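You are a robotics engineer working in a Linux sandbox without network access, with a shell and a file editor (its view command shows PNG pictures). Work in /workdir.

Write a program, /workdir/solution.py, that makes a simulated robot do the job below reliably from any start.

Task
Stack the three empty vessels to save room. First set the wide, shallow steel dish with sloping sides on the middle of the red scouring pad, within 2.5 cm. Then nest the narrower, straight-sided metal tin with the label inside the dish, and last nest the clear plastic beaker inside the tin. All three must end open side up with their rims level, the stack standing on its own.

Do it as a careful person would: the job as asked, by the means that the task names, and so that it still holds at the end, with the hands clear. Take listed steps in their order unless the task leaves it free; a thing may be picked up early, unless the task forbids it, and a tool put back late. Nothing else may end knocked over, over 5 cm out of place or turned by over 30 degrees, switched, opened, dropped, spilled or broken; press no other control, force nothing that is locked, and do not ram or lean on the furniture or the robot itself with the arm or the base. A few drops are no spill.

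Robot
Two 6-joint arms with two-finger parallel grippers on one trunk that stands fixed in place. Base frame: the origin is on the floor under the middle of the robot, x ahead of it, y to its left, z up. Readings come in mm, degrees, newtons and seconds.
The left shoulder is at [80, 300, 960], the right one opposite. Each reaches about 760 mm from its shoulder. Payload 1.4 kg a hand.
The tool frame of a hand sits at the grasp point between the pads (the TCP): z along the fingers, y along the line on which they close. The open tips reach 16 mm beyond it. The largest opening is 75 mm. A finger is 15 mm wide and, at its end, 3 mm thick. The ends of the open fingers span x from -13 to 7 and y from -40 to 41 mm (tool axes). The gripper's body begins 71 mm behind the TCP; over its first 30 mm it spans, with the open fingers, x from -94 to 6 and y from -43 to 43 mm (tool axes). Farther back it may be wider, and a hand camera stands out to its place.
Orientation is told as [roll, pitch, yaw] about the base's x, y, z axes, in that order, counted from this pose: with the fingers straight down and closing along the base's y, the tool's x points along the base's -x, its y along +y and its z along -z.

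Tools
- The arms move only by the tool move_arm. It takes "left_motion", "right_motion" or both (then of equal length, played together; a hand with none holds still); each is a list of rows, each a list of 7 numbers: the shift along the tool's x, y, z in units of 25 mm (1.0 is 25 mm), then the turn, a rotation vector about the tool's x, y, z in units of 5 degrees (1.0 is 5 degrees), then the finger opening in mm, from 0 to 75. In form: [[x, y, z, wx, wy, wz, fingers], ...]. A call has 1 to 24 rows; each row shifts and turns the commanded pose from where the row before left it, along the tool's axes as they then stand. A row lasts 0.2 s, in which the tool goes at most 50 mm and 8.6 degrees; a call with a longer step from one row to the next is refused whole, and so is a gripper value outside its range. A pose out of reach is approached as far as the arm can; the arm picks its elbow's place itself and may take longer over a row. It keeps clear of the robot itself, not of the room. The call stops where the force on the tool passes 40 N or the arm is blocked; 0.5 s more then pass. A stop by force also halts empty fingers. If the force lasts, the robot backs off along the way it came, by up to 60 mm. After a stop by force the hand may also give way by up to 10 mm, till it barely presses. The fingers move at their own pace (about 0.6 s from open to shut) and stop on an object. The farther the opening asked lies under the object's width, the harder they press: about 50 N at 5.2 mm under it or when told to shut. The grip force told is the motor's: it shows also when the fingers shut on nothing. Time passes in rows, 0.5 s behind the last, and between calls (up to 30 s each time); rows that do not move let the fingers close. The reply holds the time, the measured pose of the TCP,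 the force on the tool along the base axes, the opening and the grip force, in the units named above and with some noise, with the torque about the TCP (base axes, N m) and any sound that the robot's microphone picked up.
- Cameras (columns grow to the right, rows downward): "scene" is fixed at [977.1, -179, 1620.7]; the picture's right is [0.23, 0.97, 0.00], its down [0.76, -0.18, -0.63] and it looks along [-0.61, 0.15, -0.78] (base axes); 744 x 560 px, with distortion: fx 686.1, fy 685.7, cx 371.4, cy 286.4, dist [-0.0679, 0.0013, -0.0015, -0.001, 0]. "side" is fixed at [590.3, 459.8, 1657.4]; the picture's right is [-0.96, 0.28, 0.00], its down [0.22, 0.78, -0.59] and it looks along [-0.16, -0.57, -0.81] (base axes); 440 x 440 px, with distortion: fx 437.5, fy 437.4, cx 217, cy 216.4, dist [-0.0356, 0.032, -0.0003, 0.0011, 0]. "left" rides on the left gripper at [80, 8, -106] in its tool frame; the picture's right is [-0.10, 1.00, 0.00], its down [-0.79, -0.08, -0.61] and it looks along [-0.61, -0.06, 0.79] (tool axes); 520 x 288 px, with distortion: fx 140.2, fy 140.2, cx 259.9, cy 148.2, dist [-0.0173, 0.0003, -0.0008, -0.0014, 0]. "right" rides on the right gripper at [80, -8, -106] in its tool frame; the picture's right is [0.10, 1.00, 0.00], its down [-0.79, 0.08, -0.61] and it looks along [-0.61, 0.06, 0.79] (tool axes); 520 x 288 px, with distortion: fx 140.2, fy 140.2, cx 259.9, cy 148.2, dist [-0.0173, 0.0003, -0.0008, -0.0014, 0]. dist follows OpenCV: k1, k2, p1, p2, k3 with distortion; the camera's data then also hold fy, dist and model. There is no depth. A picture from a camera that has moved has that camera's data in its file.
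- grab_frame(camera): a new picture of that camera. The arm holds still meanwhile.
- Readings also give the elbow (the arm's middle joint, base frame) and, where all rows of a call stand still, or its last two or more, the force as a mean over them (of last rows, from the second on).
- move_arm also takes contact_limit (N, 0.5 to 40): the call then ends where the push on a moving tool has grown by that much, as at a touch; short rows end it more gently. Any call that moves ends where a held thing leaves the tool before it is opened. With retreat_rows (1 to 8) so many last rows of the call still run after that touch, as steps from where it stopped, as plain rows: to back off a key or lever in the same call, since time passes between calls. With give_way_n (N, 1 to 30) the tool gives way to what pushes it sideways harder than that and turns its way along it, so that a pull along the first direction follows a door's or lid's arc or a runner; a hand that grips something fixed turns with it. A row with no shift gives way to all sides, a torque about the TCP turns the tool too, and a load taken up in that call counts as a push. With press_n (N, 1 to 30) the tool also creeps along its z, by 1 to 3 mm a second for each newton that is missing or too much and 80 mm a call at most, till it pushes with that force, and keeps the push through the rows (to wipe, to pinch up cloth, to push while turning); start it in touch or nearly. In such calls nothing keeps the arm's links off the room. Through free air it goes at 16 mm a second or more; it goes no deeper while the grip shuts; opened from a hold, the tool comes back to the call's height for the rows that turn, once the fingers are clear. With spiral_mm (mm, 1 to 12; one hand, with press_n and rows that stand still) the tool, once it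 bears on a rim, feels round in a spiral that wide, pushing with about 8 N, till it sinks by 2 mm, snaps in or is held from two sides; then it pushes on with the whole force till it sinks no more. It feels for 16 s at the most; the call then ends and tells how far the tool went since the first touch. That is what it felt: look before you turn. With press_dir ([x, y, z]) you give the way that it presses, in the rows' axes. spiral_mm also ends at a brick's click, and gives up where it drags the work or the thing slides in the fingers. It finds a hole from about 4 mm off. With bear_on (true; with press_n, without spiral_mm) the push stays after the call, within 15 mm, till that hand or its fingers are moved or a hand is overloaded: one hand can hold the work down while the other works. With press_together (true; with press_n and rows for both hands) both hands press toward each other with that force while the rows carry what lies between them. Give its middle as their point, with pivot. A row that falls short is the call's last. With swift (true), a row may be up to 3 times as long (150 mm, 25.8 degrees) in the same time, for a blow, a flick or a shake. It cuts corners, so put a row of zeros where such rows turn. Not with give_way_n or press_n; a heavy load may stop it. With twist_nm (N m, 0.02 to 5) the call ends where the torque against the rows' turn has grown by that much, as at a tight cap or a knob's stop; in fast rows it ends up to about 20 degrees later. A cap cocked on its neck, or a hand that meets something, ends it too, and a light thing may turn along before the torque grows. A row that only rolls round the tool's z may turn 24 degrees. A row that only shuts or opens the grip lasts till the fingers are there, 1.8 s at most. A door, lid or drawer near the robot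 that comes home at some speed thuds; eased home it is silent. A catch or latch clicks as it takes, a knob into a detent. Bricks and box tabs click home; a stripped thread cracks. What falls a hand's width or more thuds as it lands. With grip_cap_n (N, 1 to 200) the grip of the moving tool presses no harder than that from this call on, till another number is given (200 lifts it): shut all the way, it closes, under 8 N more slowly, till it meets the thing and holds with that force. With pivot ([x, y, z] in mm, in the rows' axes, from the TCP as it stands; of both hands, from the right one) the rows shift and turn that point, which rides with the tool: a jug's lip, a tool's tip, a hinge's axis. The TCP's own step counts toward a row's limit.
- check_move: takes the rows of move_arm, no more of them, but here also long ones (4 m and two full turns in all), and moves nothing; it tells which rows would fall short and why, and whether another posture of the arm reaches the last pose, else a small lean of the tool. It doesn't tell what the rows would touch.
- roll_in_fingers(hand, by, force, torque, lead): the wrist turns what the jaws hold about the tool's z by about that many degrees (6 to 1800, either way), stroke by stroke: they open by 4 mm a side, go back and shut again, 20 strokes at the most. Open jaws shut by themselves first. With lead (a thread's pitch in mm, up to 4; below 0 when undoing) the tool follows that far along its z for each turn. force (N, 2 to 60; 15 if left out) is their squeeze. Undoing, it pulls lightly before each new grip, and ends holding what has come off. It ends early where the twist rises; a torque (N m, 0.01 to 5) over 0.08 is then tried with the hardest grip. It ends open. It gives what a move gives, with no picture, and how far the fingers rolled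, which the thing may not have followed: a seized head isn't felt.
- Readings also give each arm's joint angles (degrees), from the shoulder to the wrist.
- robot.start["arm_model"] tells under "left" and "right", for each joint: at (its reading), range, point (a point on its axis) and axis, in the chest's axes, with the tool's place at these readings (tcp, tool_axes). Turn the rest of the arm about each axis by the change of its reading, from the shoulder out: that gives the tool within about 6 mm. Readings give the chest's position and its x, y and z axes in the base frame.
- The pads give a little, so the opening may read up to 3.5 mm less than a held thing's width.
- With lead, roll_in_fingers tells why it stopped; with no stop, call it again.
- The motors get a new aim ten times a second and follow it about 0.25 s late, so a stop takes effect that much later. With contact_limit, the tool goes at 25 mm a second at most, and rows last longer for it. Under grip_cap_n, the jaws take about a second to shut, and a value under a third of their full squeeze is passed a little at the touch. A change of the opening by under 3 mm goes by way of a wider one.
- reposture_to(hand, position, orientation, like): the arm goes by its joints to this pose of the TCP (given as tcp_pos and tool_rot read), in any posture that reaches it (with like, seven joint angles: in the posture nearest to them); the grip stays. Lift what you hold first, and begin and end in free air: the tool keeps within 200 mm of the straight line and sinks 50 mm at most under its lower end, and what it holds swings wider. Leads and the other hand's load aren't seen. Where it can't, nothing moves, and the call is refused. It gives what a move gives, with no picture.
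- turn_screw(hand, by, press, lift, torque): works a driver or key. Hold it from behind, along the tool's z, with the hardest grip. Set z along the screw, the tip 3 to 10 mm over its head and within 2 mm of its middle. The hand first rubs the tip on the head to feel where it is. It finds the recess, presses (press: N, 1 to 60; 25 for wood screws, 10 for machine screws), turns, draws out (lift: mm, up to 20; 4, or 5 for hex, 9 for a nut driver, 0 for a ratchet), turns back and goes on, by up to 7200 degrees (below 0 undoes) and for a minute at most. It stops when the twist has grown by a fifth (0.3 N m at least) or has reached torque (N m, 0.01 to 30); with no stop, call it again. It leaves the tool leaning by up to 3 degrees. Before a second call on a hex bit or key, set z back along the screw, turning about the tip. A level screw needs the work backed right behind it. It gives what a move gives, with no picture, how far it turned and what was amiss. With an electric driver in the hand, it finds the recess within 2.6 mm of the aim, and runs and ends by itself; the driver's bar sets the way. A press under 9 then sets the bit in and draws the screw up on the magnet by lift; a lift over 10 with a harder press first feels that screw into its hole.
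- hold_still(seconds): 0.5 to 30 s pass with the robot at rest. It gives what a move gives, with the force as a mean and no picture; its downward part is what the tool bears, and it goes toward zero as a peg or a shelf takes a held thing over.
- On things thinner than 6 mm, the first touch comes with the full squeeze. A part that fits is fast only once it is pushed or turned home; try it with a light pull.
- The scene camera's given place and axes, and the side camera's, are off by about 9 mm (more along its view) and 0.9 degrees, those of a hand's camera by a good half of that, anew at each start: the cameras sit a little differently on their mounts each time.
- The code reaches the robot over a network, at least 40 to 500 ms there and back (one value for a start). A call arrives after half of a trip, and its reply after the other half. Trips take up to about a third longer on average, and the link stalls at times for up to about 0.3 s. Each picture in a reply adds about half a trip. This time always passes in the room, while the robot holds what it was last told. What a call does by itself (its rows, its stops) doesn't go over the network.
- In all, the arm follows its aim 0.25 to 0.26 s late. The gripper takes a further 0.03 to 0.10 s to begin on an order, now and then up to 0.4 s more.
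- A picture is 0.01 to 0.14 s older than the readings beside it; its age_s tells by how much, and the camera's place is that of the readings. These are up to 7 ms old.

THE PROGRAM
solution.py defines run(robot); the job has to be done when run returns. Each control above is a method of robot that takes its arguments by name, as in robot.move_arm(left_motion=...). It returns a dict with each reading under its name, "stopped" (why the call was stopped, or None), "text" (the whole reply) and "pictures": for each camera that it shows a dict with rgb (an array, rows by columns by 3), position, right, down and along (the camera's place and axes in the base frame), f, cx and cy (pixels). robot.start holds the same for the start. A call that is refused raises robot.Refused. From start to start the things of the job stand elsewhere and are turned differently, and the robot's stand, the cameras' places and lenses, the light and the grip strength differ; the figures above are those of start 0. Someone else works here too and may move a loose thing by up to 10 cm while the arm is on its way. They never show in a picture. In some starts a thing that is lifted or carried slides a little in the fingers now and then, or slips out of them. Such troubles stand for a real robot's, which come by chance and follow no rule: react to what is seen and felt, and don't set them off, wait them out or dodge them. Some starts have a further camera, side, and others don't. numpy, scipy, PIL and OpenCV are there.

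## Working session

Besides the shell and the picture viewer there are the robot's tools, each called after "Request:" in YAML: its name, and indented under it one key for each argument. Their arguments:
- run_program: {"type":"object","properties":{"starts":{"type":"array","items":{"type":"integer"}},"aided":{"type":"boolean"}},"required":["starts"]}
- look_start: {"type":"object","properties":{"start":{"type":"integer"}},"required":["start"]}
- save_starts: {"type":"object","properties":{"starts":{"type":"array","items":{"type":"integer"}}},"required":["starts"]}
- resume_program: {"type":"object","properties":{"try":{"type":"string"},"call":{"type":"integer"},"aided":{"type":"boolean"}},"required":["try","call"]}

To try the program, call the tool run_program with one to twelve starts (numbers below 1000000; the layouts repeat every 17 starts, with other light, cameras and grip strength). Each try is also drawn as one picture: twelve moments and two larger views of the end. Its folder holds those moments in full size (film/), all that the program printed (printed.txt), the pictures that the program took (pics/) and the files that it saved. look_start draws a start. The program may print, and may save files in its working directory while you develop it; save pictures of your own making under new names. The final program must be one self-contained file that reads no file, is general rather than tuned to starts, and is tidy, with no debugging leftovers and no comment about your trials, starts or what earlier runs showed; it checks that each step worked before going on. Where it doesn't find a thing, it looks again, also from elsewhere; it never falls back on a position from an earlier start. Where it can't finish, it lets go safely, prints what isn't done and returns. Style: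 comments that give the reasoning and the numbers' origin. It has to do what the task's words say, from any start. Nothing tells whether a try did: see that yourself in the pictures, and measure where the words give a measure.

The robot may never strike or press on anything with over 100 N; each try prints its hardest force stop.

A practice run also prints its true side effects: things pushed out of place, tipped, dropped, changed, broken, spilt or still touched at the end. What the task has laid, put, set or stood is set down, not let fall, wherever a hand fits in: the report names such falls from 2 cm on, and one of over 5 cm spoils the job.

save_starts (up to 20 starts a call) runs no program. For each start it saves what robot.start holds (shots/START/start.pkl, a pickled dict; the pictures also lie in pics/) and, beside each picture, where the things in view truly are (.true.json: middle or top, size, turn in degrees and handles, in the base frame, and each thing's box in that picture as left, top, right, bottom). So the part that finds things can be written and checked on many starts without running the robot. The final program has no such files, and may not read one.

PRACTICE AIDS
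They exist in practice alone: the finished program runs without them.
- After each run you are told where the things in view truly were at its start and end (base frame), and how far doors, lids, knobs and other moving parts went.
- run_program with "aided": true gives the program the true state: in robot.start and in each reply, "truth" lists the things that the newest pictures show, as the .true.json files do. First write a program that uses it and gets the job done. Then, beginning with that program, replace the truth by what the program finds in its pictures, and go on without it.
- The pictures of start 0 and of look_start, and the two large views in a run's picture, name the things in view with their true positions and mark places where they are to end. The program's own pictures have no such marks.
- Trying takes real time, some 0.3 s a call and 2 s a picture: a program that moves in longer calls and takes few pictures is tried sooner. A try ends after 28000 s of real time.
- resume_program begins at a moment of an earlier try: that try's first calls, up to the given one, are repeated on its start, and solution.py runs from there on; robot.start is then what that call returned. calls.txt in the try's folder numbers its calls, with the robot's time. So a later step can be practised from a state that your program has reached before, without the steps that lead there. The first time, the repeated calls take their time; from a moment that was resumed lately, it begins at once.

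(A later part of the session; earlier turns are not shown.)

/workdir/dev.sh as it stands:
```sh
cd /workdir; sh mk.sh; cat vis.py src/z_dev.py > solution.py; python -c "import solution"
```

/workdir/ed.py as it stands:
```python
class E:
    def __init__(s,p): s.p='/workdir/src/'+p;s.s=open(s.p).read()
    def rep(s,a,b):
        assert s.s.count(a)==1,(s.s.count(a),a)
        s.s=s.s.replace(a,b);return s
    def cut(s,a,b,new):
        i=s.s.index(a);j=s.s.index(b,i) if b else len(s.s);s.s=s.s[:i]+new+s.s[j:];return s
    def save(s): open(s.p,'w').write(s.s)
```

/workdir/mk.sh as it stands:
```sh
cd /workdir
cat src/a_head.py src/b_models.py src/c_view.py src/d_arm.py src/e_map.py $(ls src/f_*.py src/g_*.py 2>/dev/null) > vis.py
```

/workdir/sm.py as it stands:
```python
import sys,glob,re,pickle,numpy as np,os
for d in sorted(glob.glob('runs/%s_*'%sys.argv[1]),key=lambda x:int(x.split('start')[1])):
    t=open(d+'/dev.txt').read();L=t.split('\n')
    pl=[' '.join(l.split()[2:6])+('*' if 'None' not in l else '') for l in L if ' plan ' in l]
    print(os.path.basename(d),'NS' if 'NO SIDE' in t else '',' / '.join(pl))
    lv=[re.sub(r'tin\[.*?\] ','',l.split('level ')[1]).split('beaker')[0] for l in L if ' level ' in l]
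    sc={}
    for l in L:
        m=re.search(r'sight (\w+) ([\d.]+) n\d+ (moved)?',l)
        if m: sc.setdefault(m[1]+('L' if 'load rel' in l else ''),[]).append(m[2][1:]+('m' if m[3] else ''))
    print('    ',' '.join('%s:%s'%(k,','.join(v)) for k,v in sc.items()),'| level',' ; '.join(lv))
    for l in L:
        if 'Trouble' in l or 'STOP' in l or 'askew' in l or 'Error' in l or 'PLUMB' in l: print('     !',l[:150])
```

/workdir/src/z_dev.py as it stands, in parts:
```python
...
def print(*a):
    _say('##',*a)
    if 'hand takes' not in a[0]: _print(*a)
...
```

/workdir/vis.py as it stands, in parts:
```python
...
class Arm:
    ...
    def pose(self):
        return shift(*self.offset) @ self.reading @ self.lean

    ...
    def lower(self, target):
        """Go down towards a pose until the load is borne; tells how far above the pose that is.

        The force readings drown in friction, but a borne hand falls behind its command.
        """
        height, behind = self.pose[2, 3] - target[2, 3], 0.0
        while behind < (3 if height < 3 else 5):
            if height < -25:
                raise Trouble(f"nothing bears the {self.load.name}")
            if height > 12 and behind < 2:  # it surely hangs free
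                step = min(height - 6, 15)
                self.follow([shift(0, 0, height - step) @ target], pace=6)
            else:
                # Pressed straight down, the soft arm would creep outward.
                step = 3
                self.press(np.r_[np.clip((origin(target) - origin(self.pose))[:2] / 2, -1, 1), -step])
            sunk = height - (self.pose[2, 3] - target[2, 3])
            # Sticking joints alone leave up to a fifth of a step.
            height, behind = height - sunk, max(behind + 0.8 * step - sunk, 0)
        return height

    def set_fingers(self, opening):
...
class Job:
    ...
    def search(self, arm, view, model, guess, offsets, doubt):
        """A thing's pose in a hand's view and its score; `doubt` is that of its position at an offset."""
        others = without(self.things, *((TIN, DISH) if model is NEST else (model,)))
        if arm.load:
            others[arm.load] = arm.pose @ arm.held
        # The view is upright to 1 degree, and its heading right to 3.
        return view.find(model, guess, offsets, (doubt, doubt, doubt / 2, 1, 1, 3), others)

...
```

Request:
run_program:
  starts: [80,76,82,83,84,85]
  aided: true

```text
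start 80: the program ran to its end; ended at 236 s after 109 calls; force stops 0; side effects: none; picture: runs/018_start80/film.png
truly, at the start (base frame, mm): weighing dish middle [615.0, -294.0, 820.0], turned -159.0 degrees; scouring pad middle [603.0, -88.0, 805.0], turned -180.0 degrees; scrap tin middle [705.0, -438.0, 828.0], turned 177.0 degrees; degreaser beaker middle [698.0, 92.0, 843.0], turned -74.0 degrees; nail brush middle [625.0, 215.0, 817.0], turned -90.0 degrees; jaws drawer middle [702.0, 185.0, 687.0], slid to 0.0 (shut 0.0, open 420.0); green start button middle [786.0, -435.0, 850.0], slid to -0.0 (shut 0.0, open 4.0); black stop button middle [786.0, -485.0, 850.0], slid to -0.0 (shut 0.0, open 4.0)
truly, at the end (base frame, mm): weighing dish middle [609.0, -86.0, 829.0], turned -136.0 degrees; scouring pad middle [604.0, -88.0, 804.0], turned -179.0 degrees; scrap tin middle [609.0, -86.0, 853.0], turned -151.0 degrees; degreaser beaker middle [614.0, -91.0, 872.0], turned -91.0 degrees; nail brush middle [625.0, 215.0, 817.0], turned -90.0 degrees
truly, parts that move: jaws drawer slides from 0 (shut) to 420 (open) mm: 0 at the start, 0 to 0 on the way, 0 at the end; green start button slides from 0 (shut) to 4 (open) mm: -0 at the start, -0 to -0 on the way, -0 at the end; black stop button slides from 0 (shut) to 4 (open) mm: -0 at the start, -0 to -0 on the way, -0 at the end; blue count clear button slides from 0 (shut) to 4 (open) mm: -0 at the start, -0 to -0 on the way, -0 at the end; cell light switch turns from 0 (shut) to 90 (open) degrees: 90 at the start, 90 to 90 on the way, 90 at the end; console emergency stop slides from 0 (shut) to 8 (open) mm: 0 at the start, 0 to 0 on the way, 0 at the end; narrow cupboard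 door turns from 0 (shut) to 100 (open) degrees: 0 at the start, 0 to 0 on the way, 0 at the end; collets drawer slides from 0 (shut) to 420 (open) mm: 0 at the start, 0 to 0 on the way, 0 at the end
The three vessels are stacked on the pad.

start 76: the program ran to its end; ended at 352 s after 143 calls; force stops 0; side effects: none; picture: runs/018_start76/film.png
truly, at the start (base frame, mm): weighing dish middle [550.0, -80.0, 820.0], turned 170.0 degrees; scouring pad middle [571.0, 74.0, 805.0], turned -19.0 degrees; scrap tin middle [440.0, -281.0, 828.0], turned 74.0 degrees; degreaser beaker middle [551.0, 254.0, 843.0], turned 18.0 degrees; nail brush middle [570.0, 370.0, 817.0], turned -90.0 degrees; jaws drawer middle [602.0, 235.0, 687.0], slid to 0.0 (shut 0.0, open 420.0); green start button middle [686.0, -385.0, 850.0], slid to -0.0 (shut 0.0, open 4.0); black stop button middle [686.0, -435.0, 850.0], slid to -0.0 (shut 0.0, open 4.0); blue count clear button middle [686.0, -485.0, 850.0], slid to -0.0 (shut 0.0, open 4.0); cell light switch middle [682.0, -556.0, 852.0], turned to 90.0 degrees (shut 0.0, open 90.0); collets drawer middle [602.0, 235.0, 557.0], slid to 0.0 (shut 0.0, open 420.0); console emergency stop middle [669.0, -600.0, 935.0], slid to 0.0 (shut 0.0, open 8.0); main switch middle [682.0, -631.0, 852.0], turned to 90.0 degrees (shut 0.0, open 90.0)
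truly, at the end (base frame, mm): weighing dish middle [580.0, 76.0, 829.0], turned -177.0 degrees; scouring pad middle [572.0, 74.0, 804.0], turned -19.0 degrees; scrap tin middle [580.0, 76.0, 853.0], turned 62.0 degrees; degreaser beaker middle [589.0, 73.0, 872.0], turned 0.0 degrees; nail brush middle [570.0, 370.0, 817.0], turned -90.0 degrees; green start button middle [686.0, -385.0, 850.0], slid to -0.0 (shut 0.0, open 4.0); black stop button middle [686.0, -435.0, 850.0], slid to -0.0 (shut 0.0, open 4.0); blue count clear button middle [686.0, -485.0, 850.0], slid to -0.0 (shut 0.0, open 4.0); console emergency stop middle [669.0, -600.0, 935.0], slid to 0.0 (shut 0.0, open 8.0); jaws drawer middle [602.0, 235.0, 687.0], slid to 0.0 (shut 0.0, open 420.0); cell light switch middle [682.0, -556.0, 852.0], turned to 90.0 degrees (shut 0.0, open 90.0)
truly, parts that move: jaws drawer slides from 0 (shut) to 420 (open) mm: 0 at the start, 0 to 0 on the way, 0 at the end; green start button slides from 0 (shut) to 4 (open) mm: -0 at the start, -0 to -0 on the way, -0 at the end; black stop button slides from 0 (shut) to 4 (open) mm: -0 at the start, -0 to -0 on the way, -0 at the end; blue count clear button slides from 0 (shut) to 4 (open) mm: -0 at the start, -0 to -0 on the way, -0 at the end; cell light switch turns from 0 (shut) to 90 (open) degrees: 90 at the start, 90 to 90 on the way, 90 at the end; collets drawer slides from 0 (shut) to 420 (open) mm: 0 at the start, 0 to 0 on the way, 0 at the end; console emergency stop slides from 0 (shut) to 8 (open) mm: 0 at the start, 0 to 0 on the way, 0 at the end; main switch turns from 0 (shut) to 90 (open) degrees: 90 at the start, 90 to 90 on the way, 90 at the end
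Trouble: the right arm was stopped in row 6 (right hand): the held thing left the tool; the commanded pose is now the measured one.
The three vessels are stacked on the pad.

start 82: the program ran to its end; ended at 233 s after 115 calls; force stops 0; side effects: none; picture: runs/018_start82/film.png
truly, at the start (base frame, mm): weighing dish middle [632.0, -162.0, 820.0], turned -43.0 degrees; scouring pad middle [568.0, 64.0, 805.0], turned 114.0 degrees; scrap tin middle [633.0, -332.0, 828.0], turned 40.0 degrees; degreaser beaker middle [479.0, 238.0, 843.0], turned -59.0 degrees; nail brush middle [575.0, 285.0, 817.0], turned -90.0 degrees; jaws drawer middle [652.0, 235.0, 687.0], slid to 0.0 (shut 0.0, open 420.0); green start button middle [736.0, -385.0, 850.0], slid to -0.0 (shut 0.0, open 4.0); black stop button middle [736.0, -435.0, 850.0], slid to -0.0 (shut 0.0, open 4.0); blue count clear button middle [736.0, -485.0, 850.0], slid to -0.0 (shut 0.0, open 4.0); collets drawer middle [652.0, 235.0, 557.0], slid to 0.0 (shut 0.0, open 420.0); cell light switch middle [732.0, -556.0, 852.0], turned to 90.0 degrees (shut 0.0, open 90.0); console emergency stop middle [719.0, -600.0, 935.0], slid to 0.0 (shut 0.0, open 8.0)
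truly, at the end (base frame, mm): weighing dish middle [571.0, 70.0, 829.0], turned -16.0 degrees; scouring pad middle [569.0, 64.0, 804.0], turned 114.0 degrees; scrap tin middle [572.0, 70.0, 853.0], turned 85.0 degrees; degreaser beaker middle [577.0, 68.0, 872.0], turned -74.0 degrees; nail brush middle [575.0, 285.0, 817.0], turned -90.0 degrees; green start button middle [736.0, -385.0, 850.0], slid to -0.0 (shut 0.0, open 4.0); black stop button middle [736.0, -435.0, 850.0], slid to -0.0 (shut 0.0, open 4.0); blue count clear button middle [736.0, -485.0, 850.0], slid to -0.0 (shut 0.0, open 4.0); jaws drawer middle [652.0, 235.0, 687.0], slid to 0.0 (shut 0.0, open 420.0)
truly, parts that move: jaws drawer slides from 0 (shut) to 420 (open) mm: 0 at the start, 0 to 0 on the way, 0 at the end; green start button slides from 0 (shut) to 4 (open) mm: -0 at the start, -0 to -0 on the way, -0 at the end; black stop button slides from 0 (shut) to 4 (open) mm: -0 at the start, -0 to -0 on the way, -0 at the end; blue count clear button slides from 0 (shut) to 4 (open) mm: -0 at the start, -0 to -0 on the way, -0 at the end; collets drawer slides from 0 (shut) to 420 (open) mm: 0 at the start, 0 to 0 on the way, 0 at the end; cell light switch turns from 0 (shut) to 90 (open) degrees: 90 at the start, 90 to 90 on the way, 90 at the end; console emergency stop slides from 0 (shut) to 8 (open) mm: 0 at the start, 0 to 0 on the way, 0 at the end; main switch turns from 0 (shut) to 90 (open) degrees: 90 at the start, 90 to 90 on the way, 90 at the end
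The three vessels are stacked on the pad.

start 83: the program ran to its end; ended at 325 s after 144 calls; force stops 0; side effects: none; picture: runs/018_start83/film.png
truly, at the start (base frame, mm): weighing dish middle [648.0, -130.0, 820.0], turned -84.0 degrees; scouring pad middle [527.0, 88.0, 805.0], turned -162.0 degrees; scrap tin middle [503.0, -195.0, 828.0], turned 47.0 degrees; degreaser beaker middle [485.0, 239.0, 843.0], turned 6.0 degrees; nail brush middle [575.0, 387.0, 817.0], turned -90.0 degrees; jaws drawer middle [652.0, 185.0, 687.0], slid to 0.0 (shut 0.0, open 420.0); green start button middle [736.0, -435.0, 850.0], slid to -0.0 (shut 0.0, open 4.0); black stop button middle [736.0, -485.0, 850.0], slid to -0.0 (shut 0.0, open 4.0); blue count clear button middle [736.0, -535.0, 850.0], slid to -0.0 (shut 0.0, open 4.0); collets drawer middle [652.0, 185.0, 557.0], slid to 0.0 (shut 0.0, open 420.0)
truly, at the end (base frame, mm): weighing dish middle [532.0, 89.0, 829.0], turned -41.0 degrees; scouring pad middle [528.0, 87.0, 804.0], turned -162.0 degrees; scrap tin middle [532.0, 89.0, 853.0], turned 67.0 degrees; degreaser beaker middle [534.0, 89.0, 872.0], turned -26.0 degrees; nail brush middle [575.0, 387.0, 817.0], turned -90.0 degrees; green start button middle [736.0, -435.0, 850.0], slid to -0.0 (shut 0.0, open 4.0); black stop button middle [736.0, -485.0, 850.0], slid to -0.0 (shut 0.0, open 4.0)
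truly, parts that move: jaws drawer slides from 0 (shut) to 420 (open) mm: 0 at the start, 0 to 0 on the way, 0 at the end; green start button slides from 0 (shut) to 4 (open) mm: -0 at the start, -0 to -0 on the way, -0 at the end; black stop button slides from 0 (shut) to 4 (open) mm: -0 at the start, -0 to -0 on the way, -0 at the end; blue count clear button slides from 0 (shut) to 4 (open) mm: -0 at the start, -0 to -0 on the way, -0 at the end; collets drawer slides from 0 (shut) to 420 (open) mm: 0 at the start, 0 to 0 on the way, 0 at the end; narrow cupboard door turns from 0 (shut) to 100 (open) degrees: 0 at the start, 0 to 0 on the way, 0 at the end; cell light switch turns from 0 (shut) to 90 (open) degrees: 90 at the start, 90 to 90 on the way, 90 at the end
Trouble: the tin met something 25 mm above its place.
The three vessels are stacked on the pad.

start 84: the program ran to its end; ended at 281 s after 132 calls; force stops 0; side effects: none; picture: runs/018_start84/film.png
truly, at the start (base frame, mm): weighing dish middle [564.0, 63.0, 820.0], turned 52.0 degrees; scouring pad middle [563.0, 248.0, 805.0], turned 177.0 degrees; scrap tin middle [672.0, -100.0, 828.0], turned 55.0 degrees; degreaser beaker middle [568.0, 386.0, 843.0], turned -31.0 degrees; nail brush middle [625.0, 494.0, 817.0], turned -90.0 degrees; jaws drawer middle [702.0, 235.0, 687.0], slid to 0.0 (shut 0.0, open 420.0); green start button middle [786.0, -385.0, 850.0], slid to -0.0 (shut 0.0, open 4.0); black stop button middle [786.0, -435.0, 850.0], slid to -0.0 (shut 0.0, open 4.0); blue count clear button middle [786.0, -485.0, 850.0], slid to -0.0 (shut 0.0, open 4.0)
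truly, at the end (base frame, mm): weighing dish middle [569.0, 253.0, 829.0], turned 65.0 degrees; scouring pad middle [565.0, 248.0, 804.0], turned 177.0 degrees; scrap tin middle [569.0, 253.0, 853.0], turned 89.0 degrees; degreaser beaker middle [570.0, 250.0, 872.0], turned -46.0 degrees; nail brush middle [625.0, 494.0, 817.0], turned -90.0 degrees
truly, parts that move: jaws drawer slides from 0 (shut) to 420 (open) mm: 0 at the start, 0 to 0 on the way, 0 at the end; green start button slides from 0 (shut) to 4 (open) mm: -0 at the start, -0 to -0 on the way, -0 at the end; black stop button slides from 0 (shut) to 4 (open) mm: -0 at the start, -0 to -0 on the way, -0 at the end; blue count clear button slides from 0 (shut) to 4 (open) mm: -0 at the start, -0 to -0 on the way, -0 at the end; collets drawer slides from 0 (shut) to 420 (open) mm: 0 at the start, 0 to 0 on the way, 0 at the end; cell light switch turns from 0 (shut) to 90 (open) degrees: 90 at the start, 90 to 90 on the way, 90 at the end
The three vessels are stacked on the pad.

start 85: the program ran to its end; ended at 221 s after 105 calls; force stops 0; side effects: none; picture: runs/018_start85/film.png
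truly, at the start (base frame, mm): weighing dish middle [501.0, -82.0, 820.0], turned 2.0 degrees; scouring pad middle [564.0, 78.0, 805.0], turned -170.0 degrees; scrap tin middle [558.0, -290.0, 828.0], turned -41.0 degrees; degreaser beaker middle [570.0, 225.0, 843.0], turned -91.0 degrees; nail brush middle [639.0, 370.0, 817.0], turned -90.0 degrees; jaws drawer middle [652.0, 235.0, 687.0], slid to 0.0 (shut 0.0, open 420.0); green start button middle [736.0, -385.0, 850.0], slid to -0.0 (shut 0.0, open 4.0); black stop button middle [736.0, -435.0, 850.0], slid to -0.0 (shut 0.0, open 4.0); blue count clear button middle [736.0, -485.0, 850.0], slid to -0.0 (shut 0.0, open 4.0); cell light switch middle [732.0, -556.0, 852.0], turned to 90.0 degrees (shut 0.0, open 90.0); collets drawer middle [652.0, 235.0, 557.0], slid to 0.0 (shut 0.0, open 420.0); console emergency stop middle [719.0, -600.0, 935.0], slid to 0.0 (shut 0.0, open 8.0)
truly, at the end (base frame, mm): weighing dish middle [572.0, 80.0, 829.0], turned 17.0 degrees; scouring pad middle [566.0, 78.0, 804.0], turned -170.0 degrees; scrap tin middle [572.0, 80.0, 853.0], turned 6.0 degrees; degreaser beaker middle [577.0, 79.0, 872.0], turned -104.0 degrees; nail brush middle [639.0, 370.0, 817.0], turned -90.0 degrees; green start button middle [736.0, -385.0, 850.0], slid to -0.0 (shut 0.0, open 4.0); black stop button middle [736.0, -435.0, 850.0], slid to -0.0 (shut 0.0, open 4.0); blue count clear button middle [736.0, -485.0, 850.0], slid to -0.0 (shut 0.0, open 4.0)
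truly, parts that move: jaws drawer slides from 0 (shut) to 420 (open) mm: 0 at the start, 0 to 0 on the way, 0 at the end; green start button slides from 0 (shut) to 4 (open) mm: -0 at the start, -0 to -0 on the way, -0 at the end; black stop button slides from 0 (shut) to 4 (open) mm: -0 at the start, -0 to -0 on the way, -0 at the end; blue count clear button slides from 0 (shut) to 4 (open) mm: -0 at the start, -0 to -0 on the way, -0 at the end; cell light switch turns from 0 (shut) to 90 (open) degrees: 90 at the start, 90 to 90 on the way, 90 at the end; collets drawer slides from 0 (shut) to 420 (open) mm: 0 at the start, 0 to 0 on the way, 0 at the end; console emergency stop slides from 0 (shut) to 8 (open) mm: 0 at the start, 0 to 0 on the way, 0 at the end; narrow cupboard door turns from 0 (shut) to 100 (open) degrees: 0 at the start, 0 to 0 on the way, 0 at the end
The three vessels are stacked on the pad.
```

```bash
cd /workdir && python sm.py 018; grep -n -B32 -A8 "met something" runs/018_start83/dev.txt | cut -c1-250; echo; grep -B8 -A4 STOPPED runs/018_start76/dev.txt | cut -c1-170
```

```text
018_start76  dish left -1 50 / tin right -1 55 / tin right -1 55 / beaker left 0 45
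     dish:.46,.51 padL:.86 tin:.70,.57,.71,.59 dishL:.72,.74,.71,.72,.72 beaker:.63,.57 tinL:.51,.56,.55,.55 | level 0.57 tilt 0.5 nest 0.57 [-4. -1.  5.] t1  ; 0.42 tilt 0.6 nest 0.47 [-3.  2.  3.] t1 
     !  129.4 STOPPED stopped in row 6 (right hand): the held thing left the tool; the commanded pose is now the measured one
     !  129.4 ## Trouble: the right arm was stopped in row 6 (right hand): the held thing left the tool; the commanded pose is now the measured one.
018_start80  dish right 1 40 / tin right -1 55 / beaker left 0 70
     dish:.35,.50 padL:.86 tin:.66,.58 dishL:.77,.72,.72 beaker:.60,.64 tinL:.65,.50,.47 | level 0.52 tilt 2.6 nest 0.57 [ 0.  1. -1.] t1  ; 0.48 tilt 2.6 nest 0.53 [-2. -1.  2.] t1 
018_start82  dish right 1 45 / tin right 1 55 / beaker left 0 40
     dish:.45,.54 padL:.87 tin:.77,.65 dishL:.81,.79,.75,.76,.78 beaker:.60,.55 tinL:.53,.42,.44 | level 0.54 tilt 1.1 nest 0.58 [ 7. -4.  8.] t2  ; 0.42 tilt 1.4 nest 0.57 [-3.  3.  1.] t1 
018_start83  dish right 1 50 / tin right 1 50 / tin right -1 50 / beaker left 0 40 / beaker left 0 40
     dish:.41,.54 padL:.83 tin:.70,.61,.70,.62 dishL:.80,.77,.76,.73,.75,.74 beaker:.72,.63m,.64,.63 tinL:.61,.45 | level 0.56 tilt 1.3 nest 0.60 [ 5. -2. -0.] t1  ; 0.43 tilt 1.5 nest 0.52 [-2. -1.  0.] t2 
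     !  132.1 ## Trouble: the tin met something 25 mm above its place.
018_start84 NS dish left -1 40 / tin right -1 55* / tin left -1 40 / beaker left 0 40
     dish:.54,.58 padL:.84 tin:.75,.68,.78,.68 dishL:.74,.72,.73 beaker:.73,.63 tinL:.50,.47,.45 | level 0.57 tilt 0.8 nest 0.54 [ 4.  2. -1.] t2  ; 0.43 tilt 1.1 nest 0.48 [-0.  5. -1.] t1 
018_start85  dish left -1 40 / tin right 1 50 / beaker left 0 45
     dish:.60,.65 padL:.79 tin:.74,.63 dishL:.70,.73,.69 beaker:.57,.53 tinL:.56,.51 | level 0.58 tilt 0.8 nest 0.65 [-4. -2.  3.] t1  ; 0.42 tilt 0.9 nest 0.58 [-2.  2.  2.] t1 
22-  71.6  load 0.60 w 4.3 d [-1.1  0.1  2.4] [1.3 0.8 1. ] dish[529, 22, 832, 875] t1
23-  71.6  sight pad 0.83 n3  corr [ 2.  -2.1 -1.3] [-0.  0. -0.] off [-13.   4.   9.] [ 1.  -3.1 -0.7] | load rel [  2.3 -65.3  64.6] tilt [-0.4  2.1] | dish[529, 22, 832, 875] t1 pad[527, 88, 800, 809] t0
24-  74.3   went right [ 0.  -1.1  2.5] 0.3
25-  77.4   settle n2 [ 1.3 -0.4 -0.2] 0.1 st447
26-  77.4  load 0.62 w 4.3 d [-0.9  0.   0.1] [0.5 0.3 1.4] dish[527, 90, 817, 861] t1
27-  79.0    down [ 1.   0.8 12.4] want 3.0 got -1.1 dish[528, 91, 818, 862] t2
28-  80.2    down [ 1.3  1.6 11.8] want 3.0 got 0.6 dish[528, 92, 817, 862] t2
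29-  83.3   fingers 24.3 -> 24.3 moved [0.3 0.1 0.3] dish[529, 93, 809, 850] t0 tin[503, -195, 800, 855] t0 beaker[485, 239, 800, 885] t0
30-  90.5   went right [ 0.5  0.7 -0.1] 0.3
31-  90.5 survey pad[523, 90, 808] t0.0 dish[525, 95, 848] t0.0 tin[499, -192, 855] t0.0 beaker[484, 240, 885] t0.0 brush[572, 364, 834] t0.0
32-  90.5   true pad[527, 88, 800, 809] t0 dish[529, 93, 809, 850] t0 tin[503, -195, 800, 855] t0 beaker[485, 239, 800, 885] t0 brush[575, 387, 800, 834] t0
33-  90.5 plan tin right 1 50 None
34- 104.4   went right [ 1.  -1.5  2.4] 0.4
35- 104.4  sight tin 0.70 n3  corr [ 1.  -0.6  2.7] [-0.  0. -0.] off [-12.   4.  11.] [ 0.5 -3.7 -0.2]  tin[503, -195, 800, 855] t0
36- 107.5   settle n1 [1.7 2.6 1.3] 0.5 st321
37- 107.5  sight tin 0.61 n3  corr [-0.9  0.3  0.5] [ 0.  0. -0.] off [-13.   4.  12.] [ 0.4 -3.6 -0.1]  tin[503, -195, 800, 855] t0
38- 107.5 ## The right hand takes the tin to the dish.
39- 109.3   settle n1 [ 0.6 -1.1  0.5] 0.1 st318
40- 111.4   settle n0 [-1.2  0.6 -0.3] 0.1 st308
41- 113.0   fingers 0 -> 5.2 moved [ 2.5 -0.2  1.1] dish[529, 93, 809, 850] t0 tin[512, -191, 799, 858] t2 beaker[485, 239, 800, 885] t0
42- 114.9  load 0.61 w 5.0 d [-4.3  1.4  3.8] [-0.8 -2.1  1.5] tin[509, -190, 823, 884] t3
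43- 119.4   went right [-2.5 -0.7 -2.8] 0.7
44- 119.4  load 0.48 w 5.0 d [-0.1 -0.1 -0.3] [-0.1  0.1  0.3] tin[528, 93, 867, 926] t2
45- 119.4  sight dish 0.80 n3  corr [-0.6  1.5 -8.2] [ 0. -0.  0.] off [-13.   6.   4.] [ 2.  -3.5 -1.8] | load rel [-1.2  1.6 74. ] tilt [-0.9  1.6] | tin[528, 93, 867, 926] t2 dish[529, 93, 809, 850] t0
46- 122.9   settle n2 [-0.7  0.6  0.2] 0.3 st473
47- 122.9  load 0.54 w 5.0 d [ 0.   0.1 -0.1] [-0.  -0.1  0. ] tin[528, 95, 861, 919] t2
48- 122.9  sight dish 0.77 n3  corr [-0.2  2.4  1.1] [ 0.  0. -0.] off [-13.   8.   5.] [ 1.3 -2.7 -1. ] | load rel [ 1.1  3.4 66.7] tilt [ 1.5 -0.1] | tin[528, 95, 861, 919] t2 dish[529, 93, 809, 850] t0
49- 127.8   settle n3 [ 0.   0.1 -3.1] 0.5 st468
50- 127.8  load 0.58 w 5.0 d [-0.7 -0.1  0.1] [0.3 0.1 1. ] tin[529, 92, 857, 914] t1
51- 127.8  sight dish 0.76 n3  corr [-0.6  0.1 -1.2] [-0. -0. -0.] off [-14.   8.   3.] [ 1.6 -2.9 -1.3] | load rel [ 1.4  0.4 62.1] tilt [0.  0.2] | tin[529, 92, 857, 914] t1 dish[529, 93, 809, 850] t0
52- 130.2    down [-0.   1.2 24.9] want 15.0 got 6.1 tin[530, 93, 851, 907] t0
53- 132.1    down [ 1.   3.  44.2] want -20.0 got -19.3 tin[532, 95, 870, 926] t1
54: 132.1 ## Trouble: the tin met something 25 mm above its place.
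55- 133.3   fingers 0 -> 5.0 moved [0.  0.  0.2] dish[529, 93, 809, 850] t0 tin[532, 95, 870, 926] t0 beaker[485, 239, 800, 885] t0
56- 137.4   went right [-1.6 -1.3  2.2] 0.4
57- 139.3    down [-2.1  0.6 13.7] want 15.0 got 17.5 tin[503, -193, 810, 868] t2
58- 140.9    down [-1.5 -1.4  3.9] want 7.7 got 9.8 tin[503, -193, 800, 858] t2
59- 142.2    down [ 0.1 -0.9  3.4] want 3.0 got 0.5 tin[505, -193, 799, 858] t2
60- 143.4    down [ 2.4 -0.2  2.9] want 3.0 got 0.5 tin[508, -193, 800, 858] t2
61- 146.5   fingers 25.0 -> 25.0 moved [1.  0.4 0.6] dish[529, 93, 809, 850] t0 tin[508, -192, 800, 855] t0 beaker[485, 239, 800, 885] t0
62- 152.5   went right [ 2.1 -0.2  3.4] 1.2

 114.5   went right [ 0.3  0.1 -3.8] 1.1
 114.5  sight tin 0.70 n3  corr [-1.6 -1.3  0.3] [-0. -0.  0.] off [-2. -1.  0.] [ 1.2 -0.4 -1.4]  tin[440, -281, 800, 855] t0
 120.1   settle n2 [0.9 1.4 0.4] 0.3 st223
 120.1  sight tin 0.57 n3  corr [ 0.8 -2.1 -1.1] [0. 0. 0.] off [-1. -3. -1.] [ 1.1 -0.5 -1.4]  tin[440, -281, 800, 855] t0
 120.1 ## The right hand takes the tin to the dish.
 122.6   settle n1 [ 0.6 -0.1 -0.8] 0.4 st219
 124.9   settle n0 [-0.3  0.4 -2.1] 0.3 st206
 126.8   fingers 0 -> 5.5 moved [1.6 0.1 1.4] dish[578, 75, 809, 850] t0 tin[448, -282, 800, 858] t2 beaker[551, 254, 800, 885] t0
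 129.4 STOPPED stopped in row 6 (right hand): the held thing left the tool; the commanded pose is now the measured one
 129.4 ## Trouble: the right arm was stopped in row 6 (right hand): the held thing left the tool; the commanded pose is now the measured one.
 130.9   fingers 0 -> 0.0 moved [0. 0. 0.] dish[578, 75, 809, 850] t0 tin[447, -281, 800, 855] t0 beaker[551, 254, 800, 885] t0
 134.6   fingers 20.0 -> 19.9 moved [0.1 0.4 0.1] dish[578, 75, 809, 850] t0 tin[447, -281, 800, 855] t0 beaker[551, 254, 800, 885] t0
 140.4   went right [ 0.5  1.8 -1. ] 0.6
```

```bash
cd /workdir && cat > t_y.py <<'EOF'
import glob,re,sys,numpy as np
rows=[];first=[]
for f in sorted(glob.glob(sys.argv[1]+'_*/dev.txt')):
    D=[]
    for l in open(f):
        m=re.search(r'down \[(.*?)\] want ([-\d.]+) got ([-\d.]+) (\w+)\[(.*?)\] t(\d+)',l)
        if m: D.append((float(m[1].split()[2]),float(m[2]),float(m[3]),m[4],[int(x) for x in m[5].split(',')],int(m[6])));continue
        if 'fingers' in l and D:
            n=D[-1][3];m=re.search(n+r'\[(.*?)\] t(\d+)',l);e=[int(x) for x in m[1].split(',')]
            fall=(D[-1][4][2]+D[-1][4][3]-e[2]-e[3])/2
            rows.append((fall,f.split('/')[1],n,[(d[0],d[1],d[2]) for d in D]));first.append((D[0][1],D[0][2]));D=[]
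rows.sort(key=lambda r:-r[0])
for r in rows[:12]: print(*r)
print(len(rows),np.percentile([r[0] for r in rows],[50,75,90,95,100]))
F=np.array([x for x in first if x[0]>3.1]);print('first follow short by',np.percentile(F[:,0]-F[:,1],[0,5,25,50,75,95,100]).round(1))
EOF
python t_y.py 'runs/01[2-8]'
```

```text
38.5 015_start68 beaker [(51.0, 15.0, 12.8), (36.2, 15.0, 14.8)]
23.5 015_start62 tin [(18.6, 15.0, 15.9), (15.6, 12.6, 3.0)]
11.0 014_start50 dish [(10.2, 3.0, -0.0), (11.1, 3.0, -0.9)]
10.0 018_start83 dish [(12.4, 3.0, -1.1), (11.8, 3.0, 0.6)]
9.5 014_start59 dish [(11.0, 3.0, 0.4), (11.1, 3.0, -0.1), (11.7, 3.0, -0.6)]
9.0 015_start63 dish [(11.2, 3.0, -0.6), (11.1, 3.0, 0.1)]
7.5 012_start58 dish [(9.5, 3.0, -0.5), (9.5, 3.0, 0.0)]
7.0 013_start35 dish [(10.0, 3.0, -1.2), (10.1, 3.0, -0.1)]
6.5 013_start47 dish [(12.2, 3.0, -1.0), (11.8, 3.0, 0.4)]
5.5 015_start64 tin [(18.4, 15.0, 13.9), (6.9, 12.4, 11.5), (4.6, 3.0, 2.3), (3.9, 3.0, 0.7), (3.8, 3.0, 0.1), (4.2, 3.0, -0.4)]
3.5 013_start42 beaker [(45.9, 15.0, 16.8), (28.8, 15.0, 17.1), (14.9, 15.0, 13.9), (5.2, 8.9, 9.7), (3.9, 3.0, 1.3), (3.5, 3.0, 0.4), (2.7, 3.0, 0.8)]
3.5 015_start62 beaker [(47.8, 15.0, 14.8), (31.8, 15.0, 16.0), (13.0, 15.0, 18.8), (7.6, 7.0, 5.4), (6.0, 3.0, 1.6), (2.5, 3.0, 3.5), (2.0, 3.0, 0.5), (1.8, 3.0, 0.2)]
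165 [ 0.   1.   2.   6.3 38.5]
first follow short by [-7.8 -3.2 -1.8 -0.3  0.9  4.   8.9]
```

```bash
cd /workdir && cat > e1.py <<'EOF'
from ed import E
E('d_arm.py').rep('''        height, behind = self.pose[2, 3] - target[2, 3], 0.0
        while behind < (3 if height < 3 else 5):
''','''        height, behind, free = self.pose[2, 3] - target[2, 3], 0.0, True
        # The higher above the pose, the likelier it is that only friction holds the hand.
        while behind < np.clip(height, 3, 9):
''').rep('''            if height > 12 and behind < 2:  # it surely hangs free
                step = min(height - 6, 15)
''','''            if free:  # the first such step also takes up the joints' play
                step = np.clip(height - 6, 4, 15)
''').rep('''max(behind + 0.8 * step - sunk, 0)
''','''max(behind + 0.8 * step - sunk, 0)
            free = height > 12 and behind < 2
''').save()
EOF
python e1.py && sh dev.sh && grep -n -A26 "def lower" vis.py
```

```text
649:    def lower(self, target):
650-        """Go down towards a pose until the load is borne; tells how far above the pose that is.
651-
652-        The force readings drown in friction, but a borne hand falls behind its command.
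653-        """
654-        height, behind, free = self.pose[2, 3] - target[2, 3], 0.0, True
655-        # The higher above the pose, the likelier it is that only friction holds the hand.
656-        while behind < np.clip(height, 3, 9):
657-            if height < -25:
658-                raise Trouble(f"nothing bears the {self.load.name}")
659-            if free:  # the first such step also takes up the joints' play
660-                step = np.clip(height - 6, 4, 15)
661-                self.follow([shift(0, 0, height - step) @ target], pace=6)
662-            else:
663-                # Pressed straight down, the soft arm would creep outward.
664-                step = 3
665-                self.press(np.r_[np.clip((origin(target) - origin(self.pose))[:2] / 2, -1, 1), -step])
666-            sunk = height - (self.pose[2, 3] - target[2, 3])
667-            # Sticking joints alone leave up to a fifth of a step.
668-            height, behind = height - sunk, max(behind + 0.8 * step - sunk, 0)
669-            free = height > 12 and behind < 2
670-        return height
671-
672-    def set_fingers(self, opening):
673-        self.opening = float(opening)
674-        self.send([self.command] * 2)
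675-
```

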